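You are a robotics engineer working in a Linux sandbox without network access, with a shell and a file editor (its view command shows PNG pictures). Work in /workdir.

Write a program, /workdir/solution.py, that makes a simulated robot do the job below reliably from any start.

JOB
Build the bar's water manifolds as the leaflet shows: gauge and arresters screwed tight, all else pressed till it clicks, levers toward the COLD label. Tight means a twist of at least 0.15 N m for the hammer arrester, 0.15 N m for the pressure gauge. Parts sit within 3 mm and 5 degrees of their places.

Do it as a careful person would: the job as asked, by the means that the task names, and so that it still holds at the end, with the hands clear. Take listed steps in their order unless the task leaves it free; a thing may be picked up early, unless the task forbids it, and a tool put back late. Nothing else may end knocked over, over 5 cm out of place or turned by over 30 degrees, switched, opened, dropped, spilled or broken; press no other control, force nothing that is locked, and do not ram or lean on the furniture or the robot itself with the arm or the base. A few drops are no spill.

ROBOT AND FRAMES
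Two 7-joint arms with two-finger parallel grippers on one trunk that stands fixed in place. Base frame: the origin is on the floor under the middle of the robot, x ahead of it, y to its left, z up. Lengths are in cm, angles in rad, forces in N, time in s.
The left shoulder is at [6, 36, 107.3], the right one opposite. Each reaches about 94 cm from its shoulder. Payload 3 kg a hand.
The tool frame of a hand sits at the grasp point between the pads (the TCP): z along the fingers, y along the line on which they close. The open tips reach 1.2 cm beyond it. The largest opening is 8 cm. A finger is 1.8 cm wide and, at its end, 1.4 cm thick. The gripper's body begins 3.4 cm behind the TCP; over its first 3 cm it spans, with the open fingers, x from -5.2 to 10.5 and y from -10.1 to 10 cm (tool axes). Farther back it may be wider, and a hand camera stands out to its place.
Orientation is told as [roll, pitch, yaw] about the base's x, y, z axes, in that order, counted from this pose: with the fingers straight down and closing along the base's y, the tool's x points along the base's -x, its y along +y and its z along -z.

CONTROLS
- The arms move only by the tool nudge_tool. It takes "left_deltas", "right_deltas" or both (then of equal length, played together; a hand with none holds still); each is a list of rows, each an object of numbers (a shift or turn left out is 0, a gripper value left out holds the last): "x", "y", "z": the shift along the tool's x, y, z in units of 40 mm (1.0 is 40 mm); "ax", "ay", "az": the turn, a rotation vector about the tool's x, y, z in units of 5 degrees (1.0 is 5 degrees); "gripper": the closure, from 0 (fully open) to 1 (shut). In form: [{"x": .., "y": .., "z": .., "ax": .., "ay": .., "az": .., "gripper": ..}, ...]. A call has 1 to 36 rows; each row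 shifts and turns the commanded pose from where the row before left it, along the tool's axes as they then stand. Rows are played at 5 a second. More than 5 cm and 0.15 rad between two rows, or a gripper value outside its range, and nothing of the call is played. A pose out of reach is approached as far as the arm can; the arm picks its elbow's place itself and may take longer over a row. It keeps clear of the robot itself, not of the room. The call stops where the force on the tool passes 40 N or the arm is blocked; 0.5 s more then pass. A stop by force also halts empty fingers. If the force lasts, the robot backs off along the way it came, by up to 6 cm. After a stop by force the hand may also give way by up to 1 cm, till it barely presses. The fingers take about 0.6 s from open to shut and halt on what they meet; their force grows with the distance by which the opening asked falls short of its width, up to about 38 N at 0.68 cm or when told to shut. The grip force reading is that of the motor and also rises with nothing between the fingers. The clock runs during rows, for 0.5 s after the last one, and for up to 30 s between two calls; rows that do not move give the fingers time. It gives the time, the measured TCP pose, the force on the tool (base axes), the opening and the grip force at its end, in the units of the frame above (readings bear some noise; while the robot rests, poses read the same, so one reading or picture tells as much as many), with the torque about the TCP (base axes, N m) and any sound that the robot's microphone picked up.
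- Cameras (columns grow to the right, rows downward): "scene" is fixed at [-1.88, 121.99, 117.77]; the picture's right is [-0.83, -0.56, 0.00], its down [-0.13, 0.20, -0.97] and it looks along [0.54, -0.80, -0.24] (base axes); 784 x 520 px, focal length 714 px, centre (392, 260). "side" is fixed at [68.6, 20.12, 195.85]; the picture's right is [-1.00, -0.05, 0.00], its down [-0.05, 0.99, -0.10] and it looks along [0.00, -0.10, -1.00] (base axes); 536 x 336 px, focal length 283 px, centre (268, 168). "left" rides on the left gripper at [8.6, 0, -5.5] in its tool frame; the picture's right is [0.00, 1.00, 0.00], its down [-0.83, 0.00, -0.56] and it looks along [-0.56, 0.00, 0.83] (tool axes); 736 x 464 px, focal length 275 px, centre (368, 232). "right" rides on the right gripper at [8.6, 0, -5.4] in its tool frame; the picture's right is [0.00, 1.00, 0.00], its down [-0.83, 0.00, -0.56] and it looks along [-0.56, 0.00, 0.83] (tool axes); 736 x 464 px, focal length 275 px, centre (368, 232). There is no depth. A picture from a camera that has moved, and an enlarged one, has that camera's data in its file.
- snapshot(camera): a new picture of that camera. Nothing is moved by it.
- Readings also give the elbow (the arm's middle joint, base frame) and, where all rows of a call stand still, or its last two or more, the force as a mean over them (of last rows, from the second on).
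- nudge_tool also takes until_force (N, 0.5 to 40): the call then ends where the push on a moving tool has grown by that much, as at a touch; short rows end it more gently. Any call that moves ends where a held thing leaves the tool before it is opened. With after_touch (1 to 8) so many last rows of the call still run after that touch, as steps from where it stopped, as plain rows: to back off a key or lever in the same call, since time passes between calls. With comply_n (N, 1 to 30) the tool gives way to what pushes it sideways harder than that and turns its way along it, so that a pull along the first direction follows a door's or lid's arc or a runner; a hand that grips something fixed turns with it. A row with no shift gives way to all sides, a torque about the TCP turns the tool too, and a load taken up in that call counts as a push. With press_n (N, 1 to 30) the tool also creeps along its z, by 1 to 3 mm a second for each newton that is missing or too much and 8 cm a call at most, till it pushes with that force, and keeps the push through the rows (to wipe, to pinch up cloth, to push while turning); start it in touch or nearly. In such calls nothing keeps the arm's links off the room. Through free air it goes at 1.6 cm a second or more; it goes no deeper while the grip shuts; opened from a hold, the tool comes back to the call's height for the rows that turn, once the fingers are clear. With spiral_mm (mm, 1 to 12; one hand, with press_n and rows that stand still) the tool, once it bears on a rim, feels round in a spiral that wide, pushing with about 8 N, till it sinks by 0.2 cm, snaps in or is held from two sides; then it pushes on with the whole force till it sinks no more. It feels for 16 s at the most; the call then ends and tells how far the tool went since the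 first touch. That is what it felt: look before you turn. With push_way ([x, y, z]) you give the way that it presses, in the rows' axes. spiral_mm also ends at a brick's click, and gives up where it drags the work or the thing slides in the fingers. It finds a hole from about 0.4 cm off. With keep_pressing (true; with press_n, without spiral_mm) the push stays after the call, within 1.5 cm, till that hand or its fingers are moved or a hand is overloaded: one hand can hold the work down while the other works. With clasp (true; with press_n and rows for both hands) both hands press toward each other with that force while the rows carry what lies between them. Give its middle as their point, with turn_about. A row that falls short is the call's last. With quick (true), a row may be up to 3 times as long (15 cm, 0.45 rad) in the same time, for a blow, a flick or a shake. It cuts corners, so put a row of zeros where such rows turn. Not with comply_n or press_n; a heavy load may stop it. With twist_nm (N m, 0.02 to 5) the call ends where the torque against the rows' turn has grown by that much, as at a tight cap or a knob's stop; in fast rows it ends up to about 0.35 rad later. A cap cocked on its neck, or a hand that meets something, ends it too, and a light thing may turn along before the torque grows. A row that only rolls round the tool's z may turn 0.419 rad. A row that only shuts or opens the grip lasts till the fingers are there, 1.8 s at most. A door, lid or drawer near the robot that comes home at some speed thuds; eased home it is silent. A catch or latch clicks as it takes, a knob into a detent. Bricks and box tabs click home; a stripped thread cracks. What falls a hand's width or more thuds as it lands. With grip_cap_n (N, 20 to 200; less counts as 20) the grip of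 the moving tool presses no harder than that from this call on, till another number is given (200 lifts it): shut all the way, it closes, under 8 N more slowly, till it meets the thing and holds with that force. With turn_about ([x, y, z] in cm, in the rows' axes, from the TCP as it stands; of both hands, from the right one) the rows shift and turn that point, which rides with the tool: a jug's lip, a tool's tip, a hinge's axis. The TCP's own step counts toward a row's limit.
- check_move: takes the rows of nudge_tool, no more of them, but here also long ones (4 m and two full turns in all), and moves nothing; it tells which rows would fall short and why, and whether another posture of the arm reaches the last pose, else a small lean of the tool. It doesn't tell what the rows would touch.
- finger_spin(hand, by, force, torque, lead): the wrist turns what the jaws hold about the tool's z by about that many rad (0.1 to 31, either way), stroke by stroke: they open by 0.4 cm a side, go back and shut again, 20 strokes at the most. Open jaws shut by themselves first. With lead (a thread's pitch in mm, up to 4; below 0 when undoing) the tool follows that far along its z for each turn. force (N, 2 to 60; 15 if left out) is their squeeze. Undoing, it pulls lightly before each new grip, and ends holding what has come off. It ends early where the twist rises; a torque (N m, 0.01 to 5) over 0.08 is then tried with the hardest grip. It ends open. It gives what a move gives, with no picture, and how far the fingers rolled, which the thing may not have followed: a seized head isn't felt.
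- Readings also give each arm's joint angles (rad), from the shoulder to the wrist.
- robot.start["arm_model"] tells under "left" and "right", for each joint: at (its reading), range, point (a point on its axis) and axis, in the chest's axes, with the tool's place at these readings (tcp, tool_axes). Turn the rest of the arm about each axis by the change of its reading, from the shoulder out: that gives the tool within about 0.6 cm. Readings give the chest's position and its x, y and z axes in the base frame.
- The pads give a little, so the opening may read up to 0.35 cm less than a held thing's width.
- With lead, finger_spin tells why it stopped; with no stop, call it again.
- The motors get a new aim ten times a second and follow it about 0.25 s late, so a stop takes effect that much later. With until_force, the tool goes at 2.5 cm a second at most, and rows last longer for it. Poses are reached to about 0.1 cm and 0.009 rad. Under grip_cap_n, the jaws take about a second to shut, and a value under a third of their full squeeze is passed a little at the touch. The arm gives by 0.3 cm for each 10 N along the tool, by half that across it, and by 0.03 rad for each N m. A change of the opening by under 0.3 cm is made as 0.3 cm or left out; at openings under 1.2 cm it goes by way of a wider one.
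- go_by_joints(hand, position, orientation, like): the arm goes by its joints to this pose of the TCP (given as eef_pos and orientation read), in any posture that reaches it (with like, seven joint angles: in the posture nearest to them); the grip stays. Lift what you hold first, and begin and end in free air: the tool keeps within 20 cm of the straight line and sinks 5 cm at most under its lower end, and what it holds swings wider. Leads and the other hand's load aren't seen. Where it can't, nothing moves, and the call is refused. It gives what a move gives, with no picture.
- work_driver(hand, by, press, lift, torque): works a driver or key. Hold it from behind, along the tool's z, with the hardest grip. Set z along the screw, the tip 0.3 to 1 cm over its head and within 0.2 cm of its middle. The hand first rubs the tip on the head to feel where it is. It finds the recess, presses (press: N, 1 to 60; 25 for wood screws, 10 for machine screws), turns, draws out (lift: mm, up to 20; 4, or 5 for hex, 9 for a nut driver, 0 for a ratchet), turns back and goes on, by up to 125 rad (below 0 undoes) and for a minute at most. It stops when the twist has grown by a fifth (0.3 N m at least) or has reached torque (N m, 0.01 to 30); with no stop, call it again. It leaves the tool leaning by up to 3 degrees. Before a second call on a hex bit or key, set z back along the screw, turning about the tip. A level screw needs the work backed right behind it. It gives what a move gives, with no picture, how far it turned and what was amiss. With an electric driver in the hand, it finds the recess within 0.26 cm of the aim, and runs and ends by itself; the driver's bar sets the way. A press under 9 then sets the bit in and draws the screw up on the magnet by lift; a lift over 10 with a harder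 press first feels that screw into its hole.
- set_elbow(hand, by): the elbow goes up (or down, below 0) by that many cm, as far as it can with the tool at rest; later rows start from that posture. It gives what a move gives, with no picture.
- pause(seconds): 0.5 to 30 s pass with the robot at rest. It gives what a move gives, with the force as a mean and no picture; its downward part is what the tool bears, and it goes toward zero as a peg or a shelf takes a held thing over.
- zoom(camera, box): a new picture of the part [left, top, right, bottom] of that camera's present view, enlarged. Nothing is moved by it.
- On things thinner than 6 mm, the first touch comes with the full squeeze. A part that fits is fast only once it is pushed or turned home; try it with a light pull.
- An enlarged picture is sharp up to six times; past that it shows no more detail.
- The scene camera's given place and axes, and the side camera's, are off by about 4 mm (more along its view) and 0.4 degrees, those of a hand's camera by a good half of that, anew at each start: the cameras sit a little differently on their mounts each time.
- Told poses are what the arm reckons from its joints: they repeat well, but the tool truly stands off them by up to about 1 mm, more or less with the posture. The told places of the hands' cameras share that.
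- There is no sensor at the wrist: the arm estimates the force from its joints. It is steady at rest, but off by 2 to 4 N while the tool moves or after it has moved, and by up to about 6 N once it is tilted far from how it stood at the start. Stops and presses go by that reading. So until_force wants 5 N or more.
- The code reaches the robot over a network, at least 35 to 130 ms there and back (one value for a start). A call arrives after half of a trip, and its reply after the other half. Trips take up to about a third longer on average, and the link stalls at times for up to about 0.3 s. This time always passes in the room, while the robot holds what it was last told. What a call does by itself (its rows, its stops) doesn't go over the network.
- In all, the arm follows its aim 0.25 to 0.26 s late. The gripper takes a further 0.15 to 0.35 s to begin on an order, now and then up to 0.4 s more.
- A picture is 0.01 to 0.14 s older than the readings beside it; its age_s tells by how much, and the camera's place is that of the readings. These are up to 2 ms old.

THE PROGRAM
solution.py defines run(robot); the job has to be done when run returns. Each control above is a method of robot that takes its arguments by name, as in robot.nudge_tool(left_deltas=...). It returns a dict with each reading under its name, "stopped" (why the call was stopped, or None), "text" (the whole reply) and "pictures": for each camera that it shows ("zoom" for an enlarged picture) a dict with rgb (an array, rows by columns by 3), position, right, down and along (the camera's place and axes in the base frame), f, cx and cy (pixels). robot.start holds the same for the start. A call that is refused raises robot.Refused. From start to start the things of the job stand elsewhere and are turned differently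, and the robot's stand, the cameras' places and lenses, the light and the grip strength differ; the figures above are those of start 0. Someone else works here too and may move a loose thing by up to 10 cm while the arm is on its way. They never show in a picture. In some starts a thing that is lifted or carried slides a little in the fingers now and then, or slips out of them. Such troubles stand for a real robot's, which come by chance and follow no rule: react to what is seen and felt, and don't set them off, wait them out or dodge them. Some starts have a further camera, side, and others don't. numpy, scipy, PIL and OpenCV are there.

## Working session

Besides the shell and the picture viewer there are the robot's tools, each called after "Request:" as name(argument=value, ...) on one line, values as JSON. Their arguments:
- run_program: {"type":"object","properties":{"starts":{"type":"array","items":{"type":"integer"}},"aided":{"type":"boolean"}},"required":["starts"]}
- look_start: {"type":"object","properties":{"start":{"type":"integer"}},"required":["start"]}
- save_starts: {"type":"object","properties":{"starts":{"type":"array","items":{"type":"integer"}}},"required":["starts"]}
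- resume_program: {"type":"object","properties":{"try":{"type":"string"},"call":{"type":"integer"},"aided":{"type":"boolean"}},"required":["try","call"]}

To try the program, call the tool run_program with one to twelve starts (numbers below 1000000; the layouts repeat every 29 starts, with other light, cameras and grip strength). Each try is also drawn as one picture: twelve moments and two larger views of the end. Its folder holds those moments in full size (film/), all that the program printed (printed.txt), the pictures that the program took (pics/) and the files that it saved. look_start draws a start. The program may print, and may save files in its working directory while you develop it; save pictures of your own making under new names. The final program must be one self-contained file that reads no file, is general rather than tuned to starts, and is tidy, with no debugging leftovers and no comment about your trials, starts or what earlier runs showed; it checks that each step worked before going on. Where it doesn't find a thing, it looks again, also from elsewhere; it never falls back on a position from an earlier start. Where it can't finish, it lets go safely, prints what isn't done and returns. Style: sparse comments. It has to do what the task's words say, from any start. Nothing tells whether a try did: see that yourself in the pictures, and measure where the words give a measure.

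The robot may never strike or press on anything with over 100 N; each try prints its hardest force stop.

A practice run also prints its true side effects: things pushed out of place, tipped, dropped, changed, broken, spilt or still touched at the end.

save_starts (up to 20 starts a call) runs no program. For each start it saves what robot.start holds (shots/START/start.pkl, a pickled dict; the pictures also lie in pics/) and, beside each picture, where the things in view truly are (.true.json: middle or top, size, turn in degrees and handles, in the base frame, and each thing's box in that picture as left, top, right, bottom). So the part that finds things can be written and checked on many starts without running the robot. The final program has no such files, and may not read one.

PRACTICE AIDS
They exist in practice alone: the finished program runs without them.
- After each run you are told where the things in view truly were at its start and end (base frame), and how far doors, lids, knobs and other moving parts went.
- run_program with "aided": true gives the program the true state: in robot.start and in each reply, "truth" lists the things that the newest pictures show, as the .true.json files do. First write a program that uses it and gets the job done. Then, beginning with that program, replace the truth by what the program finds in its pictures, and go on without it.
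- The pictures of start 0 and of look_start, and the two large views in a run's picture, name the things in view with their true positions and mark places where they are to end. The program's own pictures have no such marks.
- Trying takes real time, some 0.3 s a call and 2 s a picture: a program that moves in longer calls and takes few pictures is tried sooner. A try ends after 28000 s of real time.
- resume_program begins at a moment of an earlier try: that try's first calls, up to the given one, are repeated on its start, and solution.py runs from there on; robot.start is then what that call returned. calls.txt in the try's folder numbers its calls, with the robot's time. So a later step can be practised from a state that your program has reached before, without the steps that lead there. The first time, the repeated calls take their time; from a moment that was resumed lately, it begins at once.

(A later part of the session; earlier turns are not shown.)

```bash
cd /workdir; ls runs | tail -15; cat dev/lg.py; cat dev/suffix.py; tail -5 runs/030_start49/printed.txt; tail -5 runs/030_start53/printed.txt
```

```text
029_start36
029_start39
029_start40
030_start33
030_start42
030_start44
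030_start45
030_start46
030_start47
030_start48
030_start49
030_start52
030_start53
030_start54
030_start55
import sys,re
run=sys.argv[1]; a,b=(int(sys.argv[2]),int(sys.argv[3])) if len(sys.argv)>3 else (0,9999); mode=sys.argv[4] if len(sys.argv)>4 else 'all'
for l in open(f'/workdir/runs/{run}/log.txt'):
    try: n=int(l[:5])
    except ValueError: print(l.rstrip()); continue
    if not a<=n<=b or 'ADVANCE' in l: continue
    l=re.sub(r'\s+',' ',l[12:].strip()).replace('[ ','[').replace('nudge_ ','').replace("stopped in row","row").replace("the force on the tool changed by as much as was asked; the commanded pose now lies on the row'","touch").replace("'until_force'","uf")
    l=re.sub(r' q$','',l); l=re.sub(r"\((left|right) hand\)","",l)
    raw=bool(re.match(r'([lr] \d+|finger|go_by|pause|set_el)',l))
    if mode=='key' and (raw or l.startswith('pic')): continue
    if mode=='moves' and not re.match('MOVE|SLIDE|INJECT|!!|DRAG|screwed|pressed False',l): continue
    print(n,l[:230])


import os, pickle, time, traceback
np.set_printoptions(precision=2, suppress=True, linewidth=200)
_log = open('log.txt', 'w', buffering=1)
_S = {'n': 0, 'clock': 0, 'truth': None, 'pics': 0}
_print = print
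def L(*a): _print('%4d %6.1f' % (_S['n'], _S['clock']), *a, file=_log)
def print(*a):
    L('!!', *a); _S['prints'] = _S.get('prints', 0) + 1
    if _S['prints'] < 10 and not (_INJ and 'slipped' in str(a)) or 'Not done' in str(a) or 'built' in str(a): _print('%d:' % _S['n'], *a)
def _eul(T): return Rotation.from_matrix(T[:3, :3]).as_euler('xyz', degrees=True)
class _Proxy:
    def __init__(s, r): s._r = r; s.start = r.start; s.Refused = r.Refused
    def __getattr__(s, name):
        def f(**k):
            r = _inject(s._r, k) if name == 'nudge_tool' and _S.get('doom') else None
            if r is None: r = getattr(s._r, name)(**k)
            _S['n'] += 1; _S['clock'] = r.get('clock', _S['clock'])
            if 'truth' in r: _S['truth'] = r['truth']
            if name == 'snapshot': _S['pics'] += 1; L('    pic', _S['pics'], k['camera']); return r
            h = k.get('hand') or ('left' if 'left_deltas' in k else 'right')
            o = {a: (np.round(b, 2).tolist() if a == 'push_way' else b) for a, b in k.items() if 'deltas' not in a and a != 'hand'}
            rows = k.get(h + '_deltas', [])
            L('     ', name[:6], h[0], len(rows), o or '', r[h + '_eef_pos'], 'F', r[h + '_force'], 'w', r[h + '_width'],
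              'q', np.array(r[h + '_joint angles']) if len(rows) > 8 else '', 'HEARD ' + str(r['heard']) if 'heard' in r else '',
              {a: r[a] for a in r if a.startswith(('fingers', 'strokes', 'the '))} or '', 'STOP ' + r['stopped'][:150] if r['stopped'] else '')
            return r
        return f
_INJ = eval(open('/workdir/dev/inject.txt').read()) if os.path.exists('/workdir/dev/inject.txt') else {}
def _inject(r, k):
    hand, t = _S['doom']; rows = k.get(hand.name + '_deltas')
    if not hand.load or len(k) > 1: _S['doom'] = None; return
    if not rows: return
    i = int(t / 0.2)
    if i >= len(rows): _S['doom'] = hand, max(0, t - 0.2 * len(rows) - 0.5); return
    _S['doom'] = None; rows = [dict(x) for x in rows[:i + 3]]; rows[i]['gripper'] = max(0, 1 - (hand.girth + 0.9) / 8)
    r.nudge_tool(**{hand.name + '_deltas': rows + [{'x': 0.0}]}); _S['n'] += 1
    out = dict(r.nudge_tool(**{hand.name + '_deltas': [{'gripper': 1.0}]})); out['stopped'] = 'the held thing left the tool (injected)'
    L('INJECT', hand.load.kind, out[hand.name + '_eef_pos']); return out
def _doom(s, r, c, m):
    rng = _S.setdefault('rng', np.random.default_rng(int(abs(s.board.T[0, 3]) * 1000)))
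    if m.goal is not None and m.part.family in _INJ and rng.random() < _INJ[m.part.family] and _S.get('dooms', 0) < _INJ.get('most', 8):
        _S['doom'] = m.hand, rng.uniform(*_INJ.get('time', (0.6, 8))); _S['dooms'] = _S.get('dooms', 0) + 1
def _wrap(cls, name, before=None, after=None):
    old = getattr(cls, name)
    def f(self, *a, **k):
        c = before(self, *a, **k) if before else None
        r = old(self, *a, **k)
        if after: after(self, r, c, *a, **k)
        return r
    setattr(cls, name, f)
def _lean(T): return np.arccos(np.clip(-T[2, 2], -1, 1)) / DEG
def _state(self, step):
    done = {k: [i for i, s in enumerate(SEATS[k]) if not any(s is o for o in v)] for k, v in self.open.items()}
    pickle.dump(dict(things=[(t.kind, t.T, t in self.lost) for t in self.things], done=done, strays=[t in self.strays for t in self.things], area=np.packbits(self.area),
                     hands=[(h.mount, h.camera, h.shoulder) for h in self.hands]), open('state_%d.pkl' % _S['n'], 'wb'))
    L('ADVANCE', step[0], 'cpu %.0f' % time.process_time())
_wrap(Job, 'advance', _state)
_wrap(Job, 'perform', lambda s, m: L('MOVE', m.hand.name, m.part.kind, m.part.middle(), '->', m.goal[:3, 3], 'lean %.0f>%.0f skew %.0f cost %.1f' % (
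    _lean(m.grasp), _lean(m.goal @ inv(m.held)), m.grip.skew / DEG, m.cost)))
_wrap(Job, 'take', None, _doom)
_wrap(Job, 'press_on_top', lambda *a: L('   ON TOP'))
_wrap(Job, 'slide', lambda s, m: L('SLIDE', m.hand.name, m.part.kind, m.part.middle(), 'by', (m.goal - m.part.T)[:2, 3], 'w %.1f lean %.0f' % (m.grip.width, _lean(m.grasp))))
_wrap(Job, 'drag', lambda s, v: L('DRAG', v))
_wrap(Job, 'lower', None, lambda s, r, c, *a: L('   lower: height %.2f' % r))
_wrap(Job, 'enter', None, lambda s, r, c, h, g: L('   entered: height %.2f' % s.height(h, r), 'off', (h.pose @ h.held)[:2, 3] - r[:2, 3]))
_wrap(Job, 'press', None, lambda s, r, c, h, g: L('   pressed', 'snap' in h.heard, 'height %.2f' % s.height(h, g)))
_wrap(Job, 'screw', None, lambda s, r, c, h, g: L('   screwed height %.2f' % s.height(h, g)))
_settle = settle
def settle(*a, **k):
    r = _settle(*a, **k); _S.setdefault('scores', []).append(round(float(r[1]), 2)); return r
_fit = fit
def fit(*a, **k):
    r = _fit(*a, **k); _S.setdefault('fits', []).append('%.2fx%d' % r[1:]); return r
def _b(s, *a): _S['scores'] = []
def _lb(s, t, *a): _b(s); return t.T
_wrap(Rig, 'locate', _lb, lambda s, r, c, t, *a: L('   locate', t.kind, _S['scores'], 'LOST' if t in s.lost else 'STRAY' if t in s.strays else '', t.middle(), 'moved', t.T[:3, 3] - c[:3, 3], '%.1f' % (gap(c, t.T)[1] / DEG), _tr(t)))
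def _tr(t):
    if not _S['truth']: return ''
    T = _S['truth']['things'] if isinstance(_S['truth'], dict) else _S['truth']
    c = apply(t.T, (surface(t.kind)[0].min(0) + surface(t.kind)[0].max(0)) / 2)
    o = [x for x in T if t.family in x['name'].split()[-1] and 'centre' in x]
    if not o: return 'TRUE none'
    x = min(o, key=lambda x: np.linalg.norm(c - x['centre']))
    return 'TRUE %s tilt %s/%.0f' % (np.array(x['centre']) - c, x.get('tilt'), np.arccos(np.clip(t.T[2, 2], -1, 1)) / DEG)
def _mb(s, h, v):
    _S['fits'] = []; _S.setdefault('meas', []).append(dict(pic=_S['pics'], n=_S['n'], kind=h.load.kind, pose=h.pose, held=h.held, width=h.width, mount=h.mount,
        things=[(t.kind, t.T) for t in s.things], truth=_S['truth']))
    pickle.dump(_S['meas'], open('meas.pkl', 'wb')); return h.held
def _ma(s, r, c, h, v):
    D = h.held @ inv(c); L('   in hand', ' '.join(_S['fits']), D[:3, 3], rotvec(D[:3, :3]) / DEG, _tr(h.load.at(h.pose @ h.held)))
_wrap(Rig, 'measure', _mb, _ma)
_wrap(Rig, 'find', _b, lambda s, r, c, k, *a: L('   find', k, _S['scores'], [t.middle().round(1).tolist() for t in s.things if t.kind == k]))
def _sa(s, r, c):
    pickle.dump(([(t.kind, t.T) for t in s.things], [h.mount for h in s.hands]), open('found.pkl', 'wb'))
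    L('mounts', [(h.mount[:3, 3], rotvec(h.mount[:3, :3]) / DEG) for h in s.hands])
    if os.path.exists('/workdir/dev/survey_only'): raise Trouble('survey only')
_wrap(Rig, 'survey', None, _sa)
_run = run
def run(robot):
    t0 = time.time(); p = _Proxy(robot)
    if 'arm_model' not in robot.start or robot.start.get('clock', 0) > 1:
        f = open('/workdir/dev/resume.txt').read().strip(); st = pickle.load(open(f, 'rb')); _S['n'] = int(f.split('_')[-1][:-4])
        s0 = pickle.load(open('/workdir/shots/0/start.pkl', 'rb'))
        p.start = {**s0, **robot.start, 'pictures': s0['pictures']}
        def survey(self):
            for h, (m, c, sh) in zip(self.hands, st['hands']): h.mount, h.camera, h.shoulder = m, c, sh
            self.things = [Thing(k, T) for k, T, _ in st['things']]
            self.lost = {t for t, x in zip(self.things, st['things']) if x[2]}
            self.leaflet, self.board, self.rack = (next(t for t in self.things if t.kind == k) for k in ('leaflet', 'board', 'rack'))
            self.area = np.unpackbits(st['area'])[:Ground.SHAPE[0] * Ground.SHAPE[1]].reshape(Ground.SHAPE) > 0
            for k, idx in st['done'].items():
                for i in idx: self.board.add(Thing(k), SEATS[k][i])
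                self.open[k] = [s for i, s in enumerate(SEATS[k]) if i not in idx]
        Job.survey = survey
    try:
        _run(p)
        if 'truth' in robot.start:
            T = {}
            for c in [c for c in ('scene', 'side') if c in robot.start['pictures']]:
                t = robot.snapshot(camera=c)['truth']
                for x in (t['things'] if isinstance(t, dict) else t): T[x['name'], tuple(x['centre'])] = x
            pickle.dump(list(T.values()), open('end.pkl', 'wb'))
    except Exception: L(traceback.format_exc()); _print(traceback.format_exc()[-600:])
    _print('calls', _S['n'], 'clock %.0f real %.0f cpu %.0f' % (_S['clock'], time.time() - t0, time.process_time()))
100: the left hand did not get there
104: the left hand did not get there
108: the left hand did not get there
160: Not done: 2 x arrester not fitted; 1 x gauge not fitted; 3 x cold valve not fitted; 3 x cold stub not fitted; 1 x hot manifold not fitted; 3 x hot valve not fitted; 3 x hot stub not fitted
calls 160 clock 288 real 342 cpu 66
90: the left hand did not get there
94: the left hand did not get there
98: the left hand did not get there
150: Not done: 2 x arrester not fitted; 1 x gauge not fitted; 3 x cold valve not fitted; 3 x cold stub not fitted; 1 x hot manifold not fitted; 3 x hot valve not fitted; 3 x hot stub not fitted
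calls 150 clock 249 real 271 cpu 46
```

```bash
cd /workdir; python dev/lg.py 030_start53 0 2000 key | tail -40 | cut -c1-220
```

```text
70 MOVE left hot manifold [54.01 -16.05 76.49] -> [71.62 -2.1 75.8 ] lean 12>12 skew 0 cost 0.8
74 !! the left hand did not get there
74 MOVE left hot manifold [54.01 -16.05 76.49] -> [71.62 -2.1 75.8 ] lean 12>12 skew 0 cost 1.1
78 !! the left hand did not get there
78 MOVE right hot manifold [54.01 -16.05 76.49] -> [71.62 -2.1 75.8 ] lean 0>0 skew 0 cost 1.1
82 !! the left hand did not get there
82 MOVE right hot manifold [54.01 -16.05 76.49] -> [71.62 -2.1 75.8 ] lean 0>0 skew 0 cost 1.1
86 !! the left hand did not get there
86 MOVE left hot manifold [54.01 -16.05 76.49] -> [71.62 -2.1 75.8 ] lean 0>0 skew 0 cost 1.1
90 !! the left hand did not get there
90 MOVE left hot manifold [54.01 -16.05 76.49] -> [71.62 -2.1 75.8 ] lean 0>0 skew 0 cost 1.1
94 !! the left hand did not get there
94 MOVE right hot manifold [54.01 -16.05 76.49] -> [71.62 -2.1 75.8 ] lean 0>0 skew 0 cost 1.2
98 !! the left hand did not get there
98 MOVE right hot manifold [54.01 -16.05 76.49] -> [71.62 -2.1 75.8 ] lean 0>0 skew 0 cost 1.2
102 !! the left hand did not get there
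102 MOVE right hot manifold [54.01 -16.05 76.49] -> [71.62 -2.1 75.8 ] lean 0>0 skew 0 cost 1.2
106 !! the left hand did not get there
106 MOVE left hot manifold [54.01 -16.05 76.49] -> [71.62 -2.1 75.8 ] lean 12>12 skew 0 cost 1.2
110 !! the left hand did not get there
110 MOVE left hot manifold [54.01 -16.05 76.49] -> [71.62 -2.1 75.8 ] lean 12>12 skew 0 cost 1.2
114 !! the left hand did not get there
114 MOVE right hot manifold [54.01 -16.05 76.49] -> [71.62 -2.1 75.8 ] lean 0>0 skew 0 cost 1.2
118 !! the left hand did not get there
118 MOVE right hot manifold [54.01 -16.05 76.49] -> [71.62 -2.1 75.8 ] lean 12>12 skew 0 cost 1.3
122 !! the left hand did not get there
122 MOVE right hot manifold [54.01 -16.05 76.49] -> [71.62 -2.1 75.8 ] lean 0>0 skew 0 cost 1.5
126 !! the left hand did not get there
126 MOVE right hot manifold [54.01 -16.05 76.49] -> [71.62 -2.1 75.8 ] lean 0>0 skew 0 cost 1.5
130 !! the left hand did not get there
130 MOVE right hot manifold [54.01 -16.05 76.49] -> [71.62 -2.1 75.8 ] lean 0>0 skew 0 cost 1.6
134 !! the left hand did not get there
134 MOVE right hot manifold [54.01 -16.05 76.49] -> [71.62 -2.1 75.8 ] lean 0>0 skew 0 cost 1.5
138 !! the left hand did not get there
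138 MOVE left hot manifold [54.01 -16.05 76.49] -> [71.62 -2.1 75.8 ] lean 12>12 skew 0 cost 2.0
142 !! the left hand did not get there
142 MOVE left hot manifold [54.01 -16.05 76.49] -> [71.62 -2.1 75.8 ] lean 0>0 skew 0 cost 1.5
146 !! the left hand did not get there
150 !! the left hand did not get there
150 !! Not done: 2 x arrester not fitted; 1 x gauge not fitted; 3 x cold valve not fitted; 3 x cold stub not fitted; 1 x hot manifold not fitted; 3 x hot valve not fitted; 3 x hot stub not fitted
```

```bash
cd /workdir; python dev/lg.py 030_start53 40 78 all | cut -c1-250; echo; python dev/lg.py 030_start49 55 92 all | cut -c1-250
```

```text
40 r 10 [63.69, -2.7, 83.37] F [-0.6, -0.3, -1.3] w 1.6 q [0.41 0.67 0.13 1.75 -0.12 0.73 -2.63]
41 pic 16 right
41 in hand 0.65x454 0.63x458 0.64x462 0.59x462 [-0.04 0.02 -0.05] [0.07 -0.48 0.03] TRUE [-0.02 -0.06 0.03] tilt 0/0
41 locate board [1.24] [67.63 -2.43 74.93] moved [-0.02 -0.02 0. ] 0.1 TRUE [-0.04 -0.06 0.05] tilt 0/0
42 r 5 {uf: 10} [63.58, -2.87, 82.33] F [-1.0, -0.6, -1.7] w 1.6
43 r 10 {uf: 6} [63.62, -2.83, 81.24] F [-2.6, -0.9, -0.7] w 1.6 q [0.43 0.7 0.1 1.75 -0.1 0.69 -2.64] STOP row 10 : touchs line, as far along as
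43 lower: height 0.14
43 entered: height 0.14 off [-0.1 -0.06]
44 r 5 {'press_n': 16, 'push_way': [-0.0, -0.0, 1.0]} [63.67, -2.79, 81.23] F [-8.8, -2.4, 11.3] w 1.6
45 r 5 {'press_n': 22, 'push_way': [-0.0, -0.0, 1.0]} [63.67, -2.78, 81.22] F [-10.0, -3.8, 17.5] w 1.6
46 r 5 {'press_n': 28, 'push_way': [-0.01, 0.0, 1.0]} [63.62, -2.81, 81.11] F [-16.0, -7.8, 24.4] w 1.6 q HEARD snap
46 pressed True height 0.01
47 r 1 [63.64, -2.81, 81.12] F [-3.3, -2.9, -0.7] w 3.08
48 r 3 [63.63, -2.85, 84.22] F [-1.5, -2.5, -2.0] w 3.08
48 MOVE left hot manifold [85.89 40.45 75.8 ] -> [54. -19.2 74. ] lean 42>48 skew 0 cost 5.9
49 r 29 [61.65, -64.06, 107.08] F [-1.4, 0.3, -1.9] w 8.0 q [0.07 0.27 -0.59 1.77 0.16 1.15 -0.57]
50 l 31 [82.48, 38.56, 80.81] F [0.0, 1.2, -1.1] w 8.0 q [-0.28 0.95 0.24 1.7 -0.2 -0.19 -3.29]
51 pic 17 left
51 locate hot manifold [1.2] [85.89 40.54 75.8 ] moved [0. 0.09 0. ] 0.0 TRUE [0.02 -0.08 0. ] tilt 90/90
52 l 4 [82.51, 38.64, 79.88] F [0.7, -2.4, -1.4] w 3.04
53 l 9 {uf: 9} [82.49, 38.56, 75.88] F [1.5, -0.1, -0.9] w 3.04 q [-0.25 1.07 0.2 1.62 -0.22 -0.24 -3.27]
54 l 1 [82.5, 38.58, 75.9] F [-0.4, 0.9, 0.7] w 1.56
55 l 1 [82.46, 38.58, 76.53] F [0.7, -1.6, -2.4] w 1.56
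56 l 1 [82.48, 38.66, 77.4] F [-2.6, -0.3, -4.3] w 1.56
57 l 31 [54.01, -13.65, 81.05] F [-0.4, -2.3, -0.6] w 1.56 q [1.44 1.25 -0.67 1.13 2.84 -0.57 -1.62]
58 pic 18 left
58 in hand 0.69x469 [-0.09 0.03 0.01] [-0.22 -0.32 -0.02] TRUE [-0.09 -0.06 -0.09] tilt 0/1
59 l 4 {uf: 10} [53.95, -13.75, 80.21] F [-1.8, -2.2, -1.3] w 1.56
60 l 7 {uf: 5} [53.93, -13.74, 79.62] F [-1.4, 0.3, -2.9] w 1.56 q STOP row 5 : touchs line, as far along as th
60 lower: height 0.08
61 l 1 [53.93, -13.75, 79.64] F [-1.2, 0.7, 0.4] w 3.04
62 l 3 [53.94, -13.69, 83.32] F [-1.4, -0.7, 0.8] w 3.04
62 MOVE right hot manifold [54.01 -16.05 76.49] -> [71.62 -2.1 75.8 ] lean 0>0 skew 0 cost 0.8
63 l 25 [53.89, -13.38, 86.77] F [1.0, -1.3, 0.7] w 7.96 q [1.46 1.11 -0.7 1.23 2.88 -0.57 -1.72]
64 l 24 [58.02, 28.07, 97.4] F [0.1, -1.5, 1.9] w 7.96 q [-0.07 0.29 0.32 1.92 2.82 -0.57 -2.68]
65 l 5 [58.04, 28.62, 98.31] F [-1.3, 0.2, 0.8] w 7.96
66 l 11 [58.03, 29.86, 98.32] F [-0.5, 1.2, 0.6] w 7.96 q [-0.14 0.27 0.35 1.93 2.87 -0.56 -2.77]
66 !! the left hand did not get there
66 MOVE right hot manifold [54.01 -16.05 76.49] -> [71.62 -2.1 75.8 ] lean 0>0 skew 0 cost 0.8
67 l 10 [58.07, 30.78, 98.4] F [1.8, 0.3, 1.3] w 7.96 q [-0.19 0.26 0.38 1.93 2.88 -0.56 -2.8 ]
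68 l 10 [58.13, 31.72, 98.51] F [-0.1, 0.3, 0.6] w 7.96 q [-0.24 0.26 0.41 1.93 2.88 -0.57 -2.82]
69 l 5 [58.06, 32.09, 99.23] F [0.4, -1.0, 2.2] w 7.96
70 l 10 [58.08, 32.72, 99.25] F [-0.4, -0.5, 2.2] w 7.96 q [-0.34 0.25 0.49 1.94 2.88 -0.57 -2.84]
70 !! the left hand did not get there
70 MOVE left hot manifold [54.01 -16.05 76.49] -> [71.62 -2.1 75.8 ] lean 12>12 skew 0 cost 0.8
71 l 16 [57.8, 30.84, 98.55] F [-1.3, -0.2, -0.5] w 7.96 q [-0.27 0.26 0.48 1.95 2.83 -0.57 -2.75]
72 l 15 [57.55, 29.12, 97.66] F [-0.5, 0.4, 2.2] w 7.96 q [-0.14 0.27 0.36 1.94 2.87 -0.57 -2.75]
73 l 5 [57.58, 29.54, 98.53] F [-0.4, -0.2, 1.0] w 7.96
74 l 15 [57.29, 27.78, 97.79] F [-0.1, -1.3, -1.2] w 7.96 q [-0.11 0.27 0.37 1.94 2.84 -0.57 -2.69]
74 !! the left hand did not get there
74 MOVE left hot manifold [54.01 -16.05 76.49] -> [71.62 -2.1 75.8 ] lean 12>12 skew 0 cost 1.1
75 l 29 [57.05, 26.17, 97.06] F [-1.3, 0.8, -0.9] w 7.96 q [-0.01 0.28 0.3 1.94 2.84 -0.57 -2.78]
76 l 28 [56.81, 24.61, 96.35] F [0.3, 0.2, 0.3] w 7.96 q [0.06 0.3 0.26 1.93 2.85 -0.57 -2.88]
77 l 5 [56.83, 25.13, 97.06] F [0.4, -1.4, -0.2] w 7.96
78 l 27 [56.67, 24.27, 96.66] F [0.3, 1.2, 0.3] w 7.96 q [0.04 0.29 0.29 1.93 2.84 -0.57 -2.93]
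78 !! the left hand did not get there
78 MOVE right hot manifold [54.01 -16.05 76.49] -> [71.62 -2.1 75.8 ] lean 0>0 skew 0 cost 1.1

55 l 5 {'press_n': 28, 'push_way': [0.0, -0.0, 1.0]} [78.51, 15.3, 81.16] F [-9.9, 4.0, 23.4] w 1.58 q HEARD snap
55 pressed True height 0.04
56 l 1 [78.53, 15.3, 81.16] F [2.0, 0.1, 0.0] w 3.07
57 l 3 [78.47, 15.29, 84.04] F [2.1, 2.1, -1.3] w 3.07
57 MOVE left hot manifold [91.72 48.51 75.8 ] -> [66.83 6.91 74. ] lean 48>42 skew 0 cost 7.7
58 l 26 [87.77, 49.13, 80.95] F [1.8, 2.2, -1.8] w 7.94 q [-0.33 1.16 0.13 1.06 0.99 0.75 1.36]
59 pic 16 left
59 locate hot manifold [1.22] [91.72 48.46 75.8 ] moved [0. -0.06 0. ] 0.1 TRUE [0.2 -0.09 0. ] tilt 90/90
60 l 4 [87.9, 49.08, 80.13] F [2.5, 2.3, -3.0] w 3.07
61 l 10 {uf: 9} [87.97, 49.13, 75.88] F [1.6, 2.9, -0.5] w 3.07 q [-0.32 1.3 0.13 0.92 0.98 0.75 1.34]
62 l 1 [87.97, 49.09, 75.9] F [2.3, 2.3, 0.2] w 1.56
63 l 1 [87.91, 49.08, 76.57] F [2.7, 0.8, -5.1] w 1.56
64 l 1 [87.9, 49.12, 77.25] F [2.9, 1.6, -6.2] w 1.56
65 l 24 [65.45, 12.18, 80.94] F [1.9, 2.0, -3.2] w 1.56 q [1.02 0.95 -0.44 1.65 2.2 -0.36 -1.21]
66 pic 17 left
66 in hand 0.74x432 [-0.02 0.02 0.02] [-0.21 -0.06 0.23] TRUE [0.04 -0.05 -0.04] tilt 0/1
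67 l 4 {uf: 10} [65.41, 12.25, 80.16] F [1.6, 1.6, -3.3] w 1.56
68 l 6 {uf: 5} [65.39, 12.22, 79.71] F [3.0, 1.0, -3.0] w 1.56 q STOP row 6 : touchs line, as far along as th
68 lower: height 0.08
69 l 1 [65.41, 12.24, 79.73] F [2.8, 1.1, -0.7] w 3.05
70 l 3 [65.38, 12.25, 84.22] F [3.2, 0.9, -1.7] w 3.05
70 MOVE left hot manifold [66.04 10.03 76.49] -> [86.47 15.99 75.8 ] lean 24>24 skew 0 cost 1.6
71 l 15 [65.49, 11.35, 86.71] F [1.5, 3.0, -2.1] w 7.99 q [0.77 0.83 -0.32 1.41 2.86 -0.57 -2.07]
72 l 9 [65.4, 11.39, 86.61] F [2.1, 2.8, -1.6] w 7.99 q [0.76 0.83 -0.3 1.41 2.87 -0.57 -2.08]
73 l 8 [64.5, 15.6, 93.17] F [2.0, -0.2, -0.1] w 7.99
74 l 11 [64.5, 15.52, 92.9] F [1.1, 0.9, 0.8] w 7.99 q [0.69 0.62 -0.27 1.57 2.81 -0.57 -2.14]
74 !! the left hand did not get there
74 MOVE left hot manifold [66.04 10.03 76.49] -> [86.47 15.99 75.8 ] lean 24>24 skew 0 cost 2.4
75 l 10 [64.4, 15.55, 92.71] F [1.7, 1.1, 0.3] w 7.99 q [0.68 0.62 -0.26 1.57 2.82 -0.57 -2.15]
76 l 10 [64.32, 15.64, 92.5] F [1.3, 1.9, -0.8] w 7.99 q [0.67 0.62 -0.24 1.57 2.82 -0.57 -2.17]
77 l 7 [63.76, 17.71, 95.3] F [2.8, 1.8, -1.2] w 7.99
78 l 12 [63.77, 17.73, 95.0] F [3.4, 1.9, -1.5] w 7.99 q [0.66 0.54 -0.28 1.64 2.87 -0.56 -2.26]
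78 !! the left hand did not get there
78 MOVE left hot manifold [66.04 10.03 76.49] -> [86.47 15.99 75.8 ] lean 24>24 skew 0 cost 2.4
79 l 12 [63.79, 17.65, 94.84] F [2.8, 1.8, -1.3] w 7.99 q [0.65 0.55 -0.27 1.63 2.88 -0.57 -2.28]
80 l 12 [63.68, 17.54, 94.51] F [2.6, 1.6, -1.0] w 7.99 q [0.63 0.55 -0.25 1.63 2.88 -0.57 -2.29]
81 l 6 [63.32, 19.33, 96.68] F [4.2, 0.5, -1.8] w 7.99
82 l 12 [63.32, 19.24, 96.46] F [2.7, 1.9, -1.5] w 7.99 q [0.6 0.48 -0.23 1.67 2.86 -0.57 -2.32]
82 !! the left hand did not get there
82 MOVE left hot manifold [66.04 10.03 76.49] -> [86.47 15.99 75.8 ] lean 24>24 skew 0 cost 2.4
83 l 11 [63.22, 19.11, 96.14] F [2.6, 0.3, 0.4] w 7.99 q [0.59 0.49 -0.23 1.67 2.87 -0.57 -2.32]
84 l 11 [63.22, 19.03, 95.87] F [2.5, 1.3, 0.2] w 7.99 q [0.59 0.49 -0.22 1.67 2.87 -0.57 -2.32]
85 l 6 [62.9, 20.47, 97.65] F [3.2, 1.7, -1.6] w 7.99
86 l 11 [62.85, 20.48, 97.32] F [4.2, 1.7, -1.0] w 7.99 q [0.53 0.44 -0.18 1.7 2.87 -0.57 -2.36]
86 !! the left hand did not get there
86 MOVE left hot manifold [66.04 10.03 76.49] -> [86.47 15.99 75.8 ] lean 24>24 skew 0 cost 2.9
87 l 36 [62.84, 20.34, 97.02] F [1.9, 1.0, 0.8] w 7.99 q [0.51 0.45 -0.16 1.7 2.86 -0.57 -2.4 ]
88 l 1 [62.82, 20.29, 97.0] F [2.1, 0.5, 0.6] w 7.99
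89 l 36 [62.81, 20.18, 96.7] F [3.3, 1.4, -0.4] w 7.99 q [0.5 0.45 -0.14 1.7 2.84 -0.57 -2.45]
90 l 1 [62.8, 20.18, 96.7] F [3.2, 1.4, -0.2] w 7.99
91 l 6 [62.47, 21.57, 98.32] F [3.5, 2.9, -0.4] w 7.99
92 l 36 [62.49, 21.38, 97.98] F [1.4, 3.1, -1.1] w 7.99 q [0.46 0.41 -0.11 1.73 2.82 -0.58 -2.52]
92 !! the left hand did not get there
92 MOVE left hot manifold [66.04 10.03 76.49] -> [86.47 15.99 75.8 ] lean 24>24 skew 0 cost 3.5
```

```bash
cd /workdir; cat dev/press.py; python dev/press.py 'runs/030*/log.txt' valve | cut -c1-260 | head -80
```

```text
import glob,re,numpy as np,sys
fam=sys.argv[2] if len(sys.argv)>2 else 'valve'
ok=[]
for f in sorted(glob.glob(sys.argv[1])):
    last=''; cur=None
    for l in open(f):
        x=re.search(r'MOVE \w+ (?:cold |hot )?(\w+)',l)
        if x: last=x[1]
        x=re.search(r'entered: height (\S+)',l)
        if x and last==fam: cur=dict(h=float(x[1]),n=l[:5],rows=[],sp='spiral' in prev,top=False)
        if cur is not None:
            x=re.search(r"nudge_ \w \d+ (\{.*?\})? ?\[(.*?)\] F \[(.*?)\]",l)
            if x: cur['rows'].append((eval(x[2])[2],eval(x[3]),'snap' in l))
            if 'ON TOP' in l: cur['top']=True
            if 'pressed' in l or '!!' in l:
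                r=cur['rows']
                if 'pressed True' in l and not cur['top']: ok.append((cur['h'],len(r),cur['sp']))
                else: print(f.split('/')[1],cur['n'],'h',cur['h'],'spiral' if cur['sp'] else '','top' if cur['top'] else '',' '.join('%.2f(%.0f,%.0f)%s'%(z,np.hypot(*F[:2]),F[2],'S'*s) for z,F,s in r[:4]),l[12:].strip()[-26:])
                cur=None
        prev=l
a=np.array(ok); print(len(a),'plain ok; heights',np.percentile(a[:,0],[0,5,25,50,75,95,100]),'presses',np.bincount(a[:,1].astype(int)),'spiral',a[:,2].sum(), a[a[:,2]>0,0])
030_start33  284  h 1.24  top 86.31(6,13) 86.19(7,22) 86.17(10,27) 86.17(1,2) pressed True height 3.87
030_start33  324  h 0.61 spiral top 86.32(6,15) 86.27(7,21) 86.25(10,28) 86.24(1,1) pressed True height 0.49
030_start42  306  h 0.62 spiral top 86.29(6,15) 86.27(7,20) 86.25(10,27) 86.25(1,1) pressed True height 3.86
030_start44  374  h 1.02  top 86.28(5,13) 86.21(8,21) 86.19(8,27) 86.20(1,0) pressed True height 3.93
030_start46  367  h 0.61 spiral top 86.31(5,15) 86.29(8,21) 86.26(8,26) 86.27(0,0) pressed True height 3.83
030_start48  326  h 0.72 spiral top 86.38(6,14) 86.35(7,20) 86.29(10,26) 86.29(1,-1) pressed True height 3.86
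030_start55  317  h 1.37  top 86.27(7,11) 86.23(8,19) 86.21(9,26) 86.21(3,-1) pressed True height 3.79
53 plain ok; heights [0.55  0.594 0.65  1.11  1.2   1.26  1.29 ] presses [ 0  1 45  7] spiral 14.0 [0.62 0.63 0.65 0.61 0.61 0.64 0.63 0.73 0.69 0.63 0.61 0.55 0.57 0.66]
```

```bash
cd /workdir; python dev/lg.py 030_start33 275 345 all | cut -c1-200; echo;  python dev/lg.py 030_start33 255 272 all | cut -c1-200
```

```text
275 pic 54 left
275 locate cold valve [1.23] [61.95 37.99 77.05] moved [-0.03 0.04 0. ] 1.3 TRUE [0.06 0.05 -0.05] tilt 0/0
276 l 4 [61.92, 38.22, 83.34] F [0.7, -0.3, 1.3] w 3.95
277 l 9 {uf: 9} [61.89, 38.22, 79.37] F [0.0, 1.1, -0.3] w 3.95 q [0.66 0.66 -0.66 2.12 0.72 0.6 0.76]
278 l 1 [61.86, 38.22, 79.37] F [-0.1, 1.1, 0.1] w 2.49
279 l 1 [61.91, 38.28, 80.17] F [0.9, 2.1, -2.4] w 2.49
280 l 1 [61.94, 38.23, 80.88] F [0.7, 1.9, -3.3] w 2.49
281 l 20 [57.91, 2.35, 89.38] F [-0.2, 1.3, -1.2] w 2.49 q [0.98 0.48 -0.43 1.95 0.28 0.78 -0.05]
282 pic 55 left
282 in hand 0.89x131 [0.03 0.01 0.01] [0. 0.09 0.51] TRUE [0.09 0. 0.05] tilt 0/0
282 locate board [1.12] [61.68 2. 77.42] moved [-0.03 -0.04 0. ] 0.0 TRUE [0.08 0.03 0.05] tilt 0/0
283 l 5 {uf: 10} [58.04, 2.27, 88.32] F [1.0, -0.3, -0.2] w 2.49
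284 l 17 {uf: 6} [58.01, 2.24, 87.05] F [1.5, 0.4, -1.5] w 2.49 q [0.97 0.52 -0.41 1.94 0.3 0.73 -0.06] STOP row 9 : touchs line, as far along as th
284 lower: height 1.24
284 entered: height 1.24 off [0.05 0.01]
285 l 5 {'press_n': 16, 'push_way': [-0.0, -0.0, 1.0]} [58.03, 2.25, 86.31] F [-4.3, 3.8, 13.4] w 2.49
286 l 5 {'press_n': 22, 'push_way': [-0.0, -0.0, 1.0]} [58.15, 2.2, 86.19] F [-4.9, 5.5, 21.6] w 2.49
287 l 5 {'press_n': 28, 'push_way': [0.0, -0.0, 1.0]} [58.19, 2.19, 86.17] F [-6.7, 7.0, 27.2] w 2.49
287 ON TOP
288 l 1 [58.18, 2.19, 86.17] F [0.1, 1.4, 2.1] w 4.0
289 l 4 [57.87, 2.25, 88.5] F [-0.3, 0.9, 0.9] w 4.0
290 l 2 [57.9, 2.29, 89.6] F [0.1, 1.4, -0.5] w 4.0
291 l 1 [57.9, 2.29, 89.59] F [0.5, 1.7, -1.0] w 0.0
292 l 21 [58.1, 2.18, 88.11] F [1.0, 3.3, 2.8] w 0.03 q [0.95 0.5 -0.4 1.94 0.27 0.75 -0.04] STOP row 19 : the force on the tool passed its limit at 45 N (the readings are from after the stop); the co
293 l 2 [57.9, 2.2, 89.7] F [0.2, 0.7, -0.9] w 0.0
294 l 13 [58.05, 2.18, 87.7] F [-1.1, 2.4, 4.2] w 0.0 q [0.94 0.51 -0.38 1.94 0.27 0.75 -0.04] HEARD snap STOP row 13 : the force on the tool passed its limit at 62 N (the readings are from after the 
295 l 3 [57.93, 2.2, 89.68] F [1.5, 1.4, -0.4] w 0.0
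295 pressed True height 3.87
296 l 3 [57.88, 2.23, 94.19] F [-0.4, 0.6, -2.1] w 0.0
296 MOVE left hot valve [63.9 48.34 75.18] -> [63.86 48.24 77.05] lean 42>48 skew 0 cost 3.3
297 l 16 [66.84, 46.81, 80.55] F [-1.3, 1.2, 0.8] w 7.95 q [0.26 1.08 -0.52 1.2 0.1 1.59 -0.58]
298 pic 56 left
298 locate hot valve [1.16] [63.87 48.28 75.18] moved [-0.03 -0.07 0. ] 0.2 TRUE [0.1 0.01 0. ] tilt 90/90
299 l 4 [66.86, 46.87, 79.77] F [-2.4, 2.1, 0.3] w 3.95
300 l 9 {uf: 9} [66.94, 46.76, 75.75] F [-1.0, 0.9, 1.0] w 3.95 q [0.23 1.18 -0.49 1.14 0.11 1.55 -0.56]
301 l 1 [66.95, 46.75, 75.76] F [-1.3, 0.5, 1.0] w 2.38
302 l 1 [66.93, 46.79, 76.47] F [-0.4, 0.6, 0.9] w 2.38
303 l 1 [66.87, 46.79, 77.14] F [-0.2, 0.6, -0.4] w 2.35
304 l 19 [64.18, 48.51, 81.93] F [-0.2, 1.0, -2.4] w 2.35 q [-0.37 0.98 0.06 1.23 0.28 1.7 -2.76]
305 pic 57 left
305 in hand 0.36x171 0.76x167 [-0.42 0.02 0.56] [-0.17 -1.64 0.44] TRUE [0.02 -0.04 -0.01] tilt 0/1
306 l 2 [64.72, 49.03, 81.88] F [-0.8, 1.2, -2.4] w 2.35
307 pic 58 left
307 in hand 0.73x169 [-0.01 0.01 0. ] [0.03 0.02 -0.26] TRUE [0.03 0.03 -0.05] tilt 2/0
308 l 4 {uf: 10} [64.73, 49.01, 80.95] F [-0.6, 1.8, -2.6] w 2.35
309 l 6 {uf: 5} [64.73, 49.08, 80.43] F [-0.8, 2.8, 0.5] w 2.35 q STOP row 5 : touchs line, as far along as th
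309 lower: height -0.02
310 l 1 [64.73, 49.07, 80.43] F [-0.8, 2.7, 0.5] w 3.84
311 l 3 [64.66, 49.09, 84.93] F [-0.1, 0.6, 0.5] w 3.84
311 MOVE left hot valve [64.05 48. 77.05] -> [65.91 2.88 83.45] lean 0>0 skew 0 cost 0.6
312 l 36 [63.88, 48.25, 85.59] F [0.2, -0.1, 0.7] w 7.95 q [0.52 0.59 -0.74 2.04 0.6 0.73 0.97]
313 l 2 [63.89, 48.22, 84.37] F [1.1, 0.2, 1.7] w 7.95
314 pic 59 left
314 locate hot valve [1.18] [64.05 48.12 77.05] moved [0. 0.13 0. ] 1.6 TRUE [0.09 -0.01 -0.05] tilt 0/0
315 l 4 [63.95, 48.31, 83.33] F [-0.9, 0.8, 2.0] w 3.95
316 l 9 {uf: 9} [63.97, 48.33, 79.41] F [1.1, 0.2, 1.0] w 3.95 q [0.43 0.71 -0.63 2. 0.69 0.65 0.89]
317 l 1 [63.97, 48.33, 79.42] F [1.0, 0.0, 1.2] w 2.49
318 l 1 [63.98, 48.27, 80.21] F [0.7, 0.4, -1.3] w 2.49
319 l 1 [63.97, 48.3, 80.87] F [1.3, 0.3, -2.1] w 2.49
320 l 26 [65.8, 2.91, 89.52] F [0.9, 0.8, -1.1] w 2.49 q [0.72 0.62 -0.26 1.66 0.19 0.87 -0.05]
321 pic 60 left
321 in hand 0.84x124 [0.14 0.01 0.03] [0.28 0.07 1.24] TRUE [0.19 -0.01 0.02] tilt 0/0
321 locate board [1.09] [61.56 2.01 77.6 ] moved [-0. 0.01 0. ] 0.0 TRUE [0.08 0.02 0.05] tilt 0/0
322 l 5 {uf: 10} [66.1, 2.87, 88.24] F [1.1, 1.4, -0.6] w 2.49
323 l 17 {uf: 6} [66.12, 2.84, 87.72] F [0.4, -0.1, -1.3] w 2.49 q [0.72 0.66 -0.25 1.64 0.2 0.86 -0.04] STOP row 6 : touchs line, as far along as th
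323 lower: height 1.89
324 l 3 {'press_n': 9, 'spiral_mm': 4, 'push_way': [-0.0, -0.0, 1.0]} [66.11, 2.8, 86.44] F [-0.5, -1.0, 1.2] w 2.49 q {'the left tool went since the first touch': [-0.02, -0.05, -1.25]} STOP row 3 : 
324 entered: height 0.61 off [0.05 -0.01]
325 l 5 {'press_n': 16, 'push_way': [-0.01, -0.0, 1.0]} [66.12, 2.78, 86.32] F [-5.3, 1.9, 15.4] w 2.49
326 l 5 {'press_n': 22, 'push_way': [-0.01, -0.01, 1.0]} [66.15, 2.76, 86.27] F [-6.9, 2.7, 20.6] w 2.49
327 l 5 {'press_n': 28, 'push_way': [-0.01, -0.01, 1.0]} [66.2, 2.74, 86.25] F [-8.4, 4.5, 28.1] w 2.49
327 ON TOP
328 l 1 [66.19, 2.75, 86.24] F [-0.4, -0.6, 0.8] w 4.0
329 l 4 [66.01, 2.88, 88.24] F [-0.4, 0.4, -0.5] w 4.0
330 l 2 [66.0, 2.77, 89.68] F [0.3, 0.1, -0.6] w 4.0
331 l 1 [66.0, 2.78, 89.66] F [0.3, 0.2, -0.6] w 0.0
332 l 22 [66.2, 2.76, 88.08] F [-0.3, -0.3, 4.4] w 0.9 q [0.7 0.65 -0.23 1.65 0.18 0.85 -0.02] STOP row 21 : the force on the tool passed its limit at 42 N (the readings are from after the stop); the 
333 l 2 [65.99, 2.82, 89.68] F [-0.2, 0.1, -0.3] w 0.0
334 l 13 [66.16, 2.63, 87.96] F [-2.5, 1.8, 2.5] w 0.0 q [0.69 0.66 -0.22 1.64 0.18 0.86 -0.02] STOP row 13 : the force on the tool passed its limit at 50 N (the readings are from after the stop); the
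335 l 2 [66.05, 2.86, 89.71] F [1.9, -0.1, -0.3] w 0.0
336 l 9 [66.27, 2.8, 87.89] F [-2.5, 1.7, 2.5] w 0.0 q [0.69 0.65 -0.21 1.65 0.16 0.85 -0.02] STOP row 9 : the force on the tool passed its limit at 47 N (the readings are from after the stop); the co
337 l 2 [65.98, 2.73, 89.71] F [0.0, -0.1, -0.7] w 0.0
338 l 1 [65.97, 2.73, 89.67] F [-0.3, 0.1, -0.7] w 4.0
339 l 8 {uf: 9} [66.11, 2.86, 86.31] F [-0.5, 2.7, 0.2] w 4.0
340 l 1 [66.12, 2.87, 86.32] F [-0.5, 2.8, 0.2] w 2.46 q HEARD snap
340 pressed True height 0.49
341 l 1 [66.12, 2.87, 86.32] F [-0.5, 2.6, 0.1] w 3.95
342 l 3 [66.03, 2.8, 90.82] F [0.2, 0.5, -1.2] w 3.95
342 MOVE left hot valve [57.54 27.8 75.18] -> [63.87 29.77 75.25] lean 0>0 skew 0 cost 5.8
343 l 13 [55.02, 29.42, 80.47] F [1.0, 0.7, 0.0] w 7.95 q [0.41 0.38 -0.25 2.4 0.22 0.38 -0.72]
344 pic 61 left
344 locate hot valve [1.06] [57.54 27.74 75.18] moved [0.01 -0.06 0. ] 0.5 TRUE [0.04 -0. 0. ] tilt 90/90
345 l 4 [55.2, 29.39, 79.33] F [0.6, 0.7, 1.4] w 3.95

255 l 17 {uf: 6} [57.57, 7.74, 86.99] F [2.4, 0.2, -1.3] w 2.49 q [1.1 0.49 -0.61 2.06 0.43 0.71 0.29] STOP row 10 : touchs line, as far along as t
255 lower: height 1.18
255 entered: height 1.18 off [0.05 -0.04]
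256 l 5 {'press_n': 16, 'push_way': [-0.0, -0.0, 1.0]} [57.58, 7.74, 86.25] F [-3.3, 2.4, 13.5] w 2.49
257 l 5 {'press_n': 22, 'push_way': [-0.0, -0.0, 1.0]} [57.57, 7.73, 85.75] F [-6.8, 4.1, 19.9] w 2.49 q HEARD snap
257 pressed True height -0.06
258 l 1 [57.56, 7.73, 85.75] F [1.1, 0.0, 0.0] w 4.0
259 l 3 [57.52, 7.74, 89.25] F [-0.9, -0.5, -0.7] w 4.0
259 MOVE left cold valve [51.58 43.95 75.18] -> [61.93 38.26 77.05] lean 42>48 skew 0 cost 3.4
260 l 19 [52.88, 40.86, 80.67] F [0.0, 0.9, -0.4] w 8.01 q [0.81 0.62 -0.71 2.22 -0.28 0.87 -0.79]
261 pic 52 left
261 locate cold valve [1.22] [51.55 43.93 75.18] moved [-0.03 -0.02 0. ] 0.4 TRUE [0.14 0.02 0. ] tilt 90/90
262 l 4 [52.85, 40.89, 79.7] F [0.0, 0.5, 0.5] w 4.0
263 l 9 {uf: 9} [52.8, 40.86, 75.71] F [-0.5, 0.0, 1.0] w 4.0 q [0.75 0.74 -0.64 2.19 -0.24 0.79 -0.76]
264 l 1 [52.8, 40.85, 75.72] F [-0.6, -0.6, 1.1] w 2.38
265 l 1 [52.75, 40.88, 76.48] F [-1.3, 0.3, -1.7] w 2.38
266 l 1 [52.78, 40.84, 77.22] F [-0.8, -1.0, -1.0] w 2.38
267 l 17 [62.37, 38.51, 81.93] F [-0.4, 1.1, -0.2] w 2.38 q [-0.15 0.89 0. 1.39 0.26 1.66 -2.87]
268 pic 53 left
268 in hand 0.82x173 [0. -0. 0.02] [0.28 -0.39 1.26] TRUE [0.03 0.03 0.03] tilt 1/1
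269 l 5 {uf: 10} [62.35, 38.44, 80.92] F [1.2, 1.4, 0.1] w 2.38
270 l 6 {uf: 5} [62.34, 38.44, 80.34] F [0.8, 1.3, 0.5] w 2.38 q STOP row 6 : touchs line, as far along as th
270 lower: height -0.04
271 l 1 [62.34, 38.44, 80.34] F [0.7, 1.3, 0.1] w 3.89
272 l 3 [62.37, 38.46, 84.84] F [-0.6, 1.4, -1.8] w 3.89
272 MOVE left cold valve [61.98 37.95 77.05] -> [57.96 2.3 83.45] lean 0>0 skew 0 cost 0.5
```

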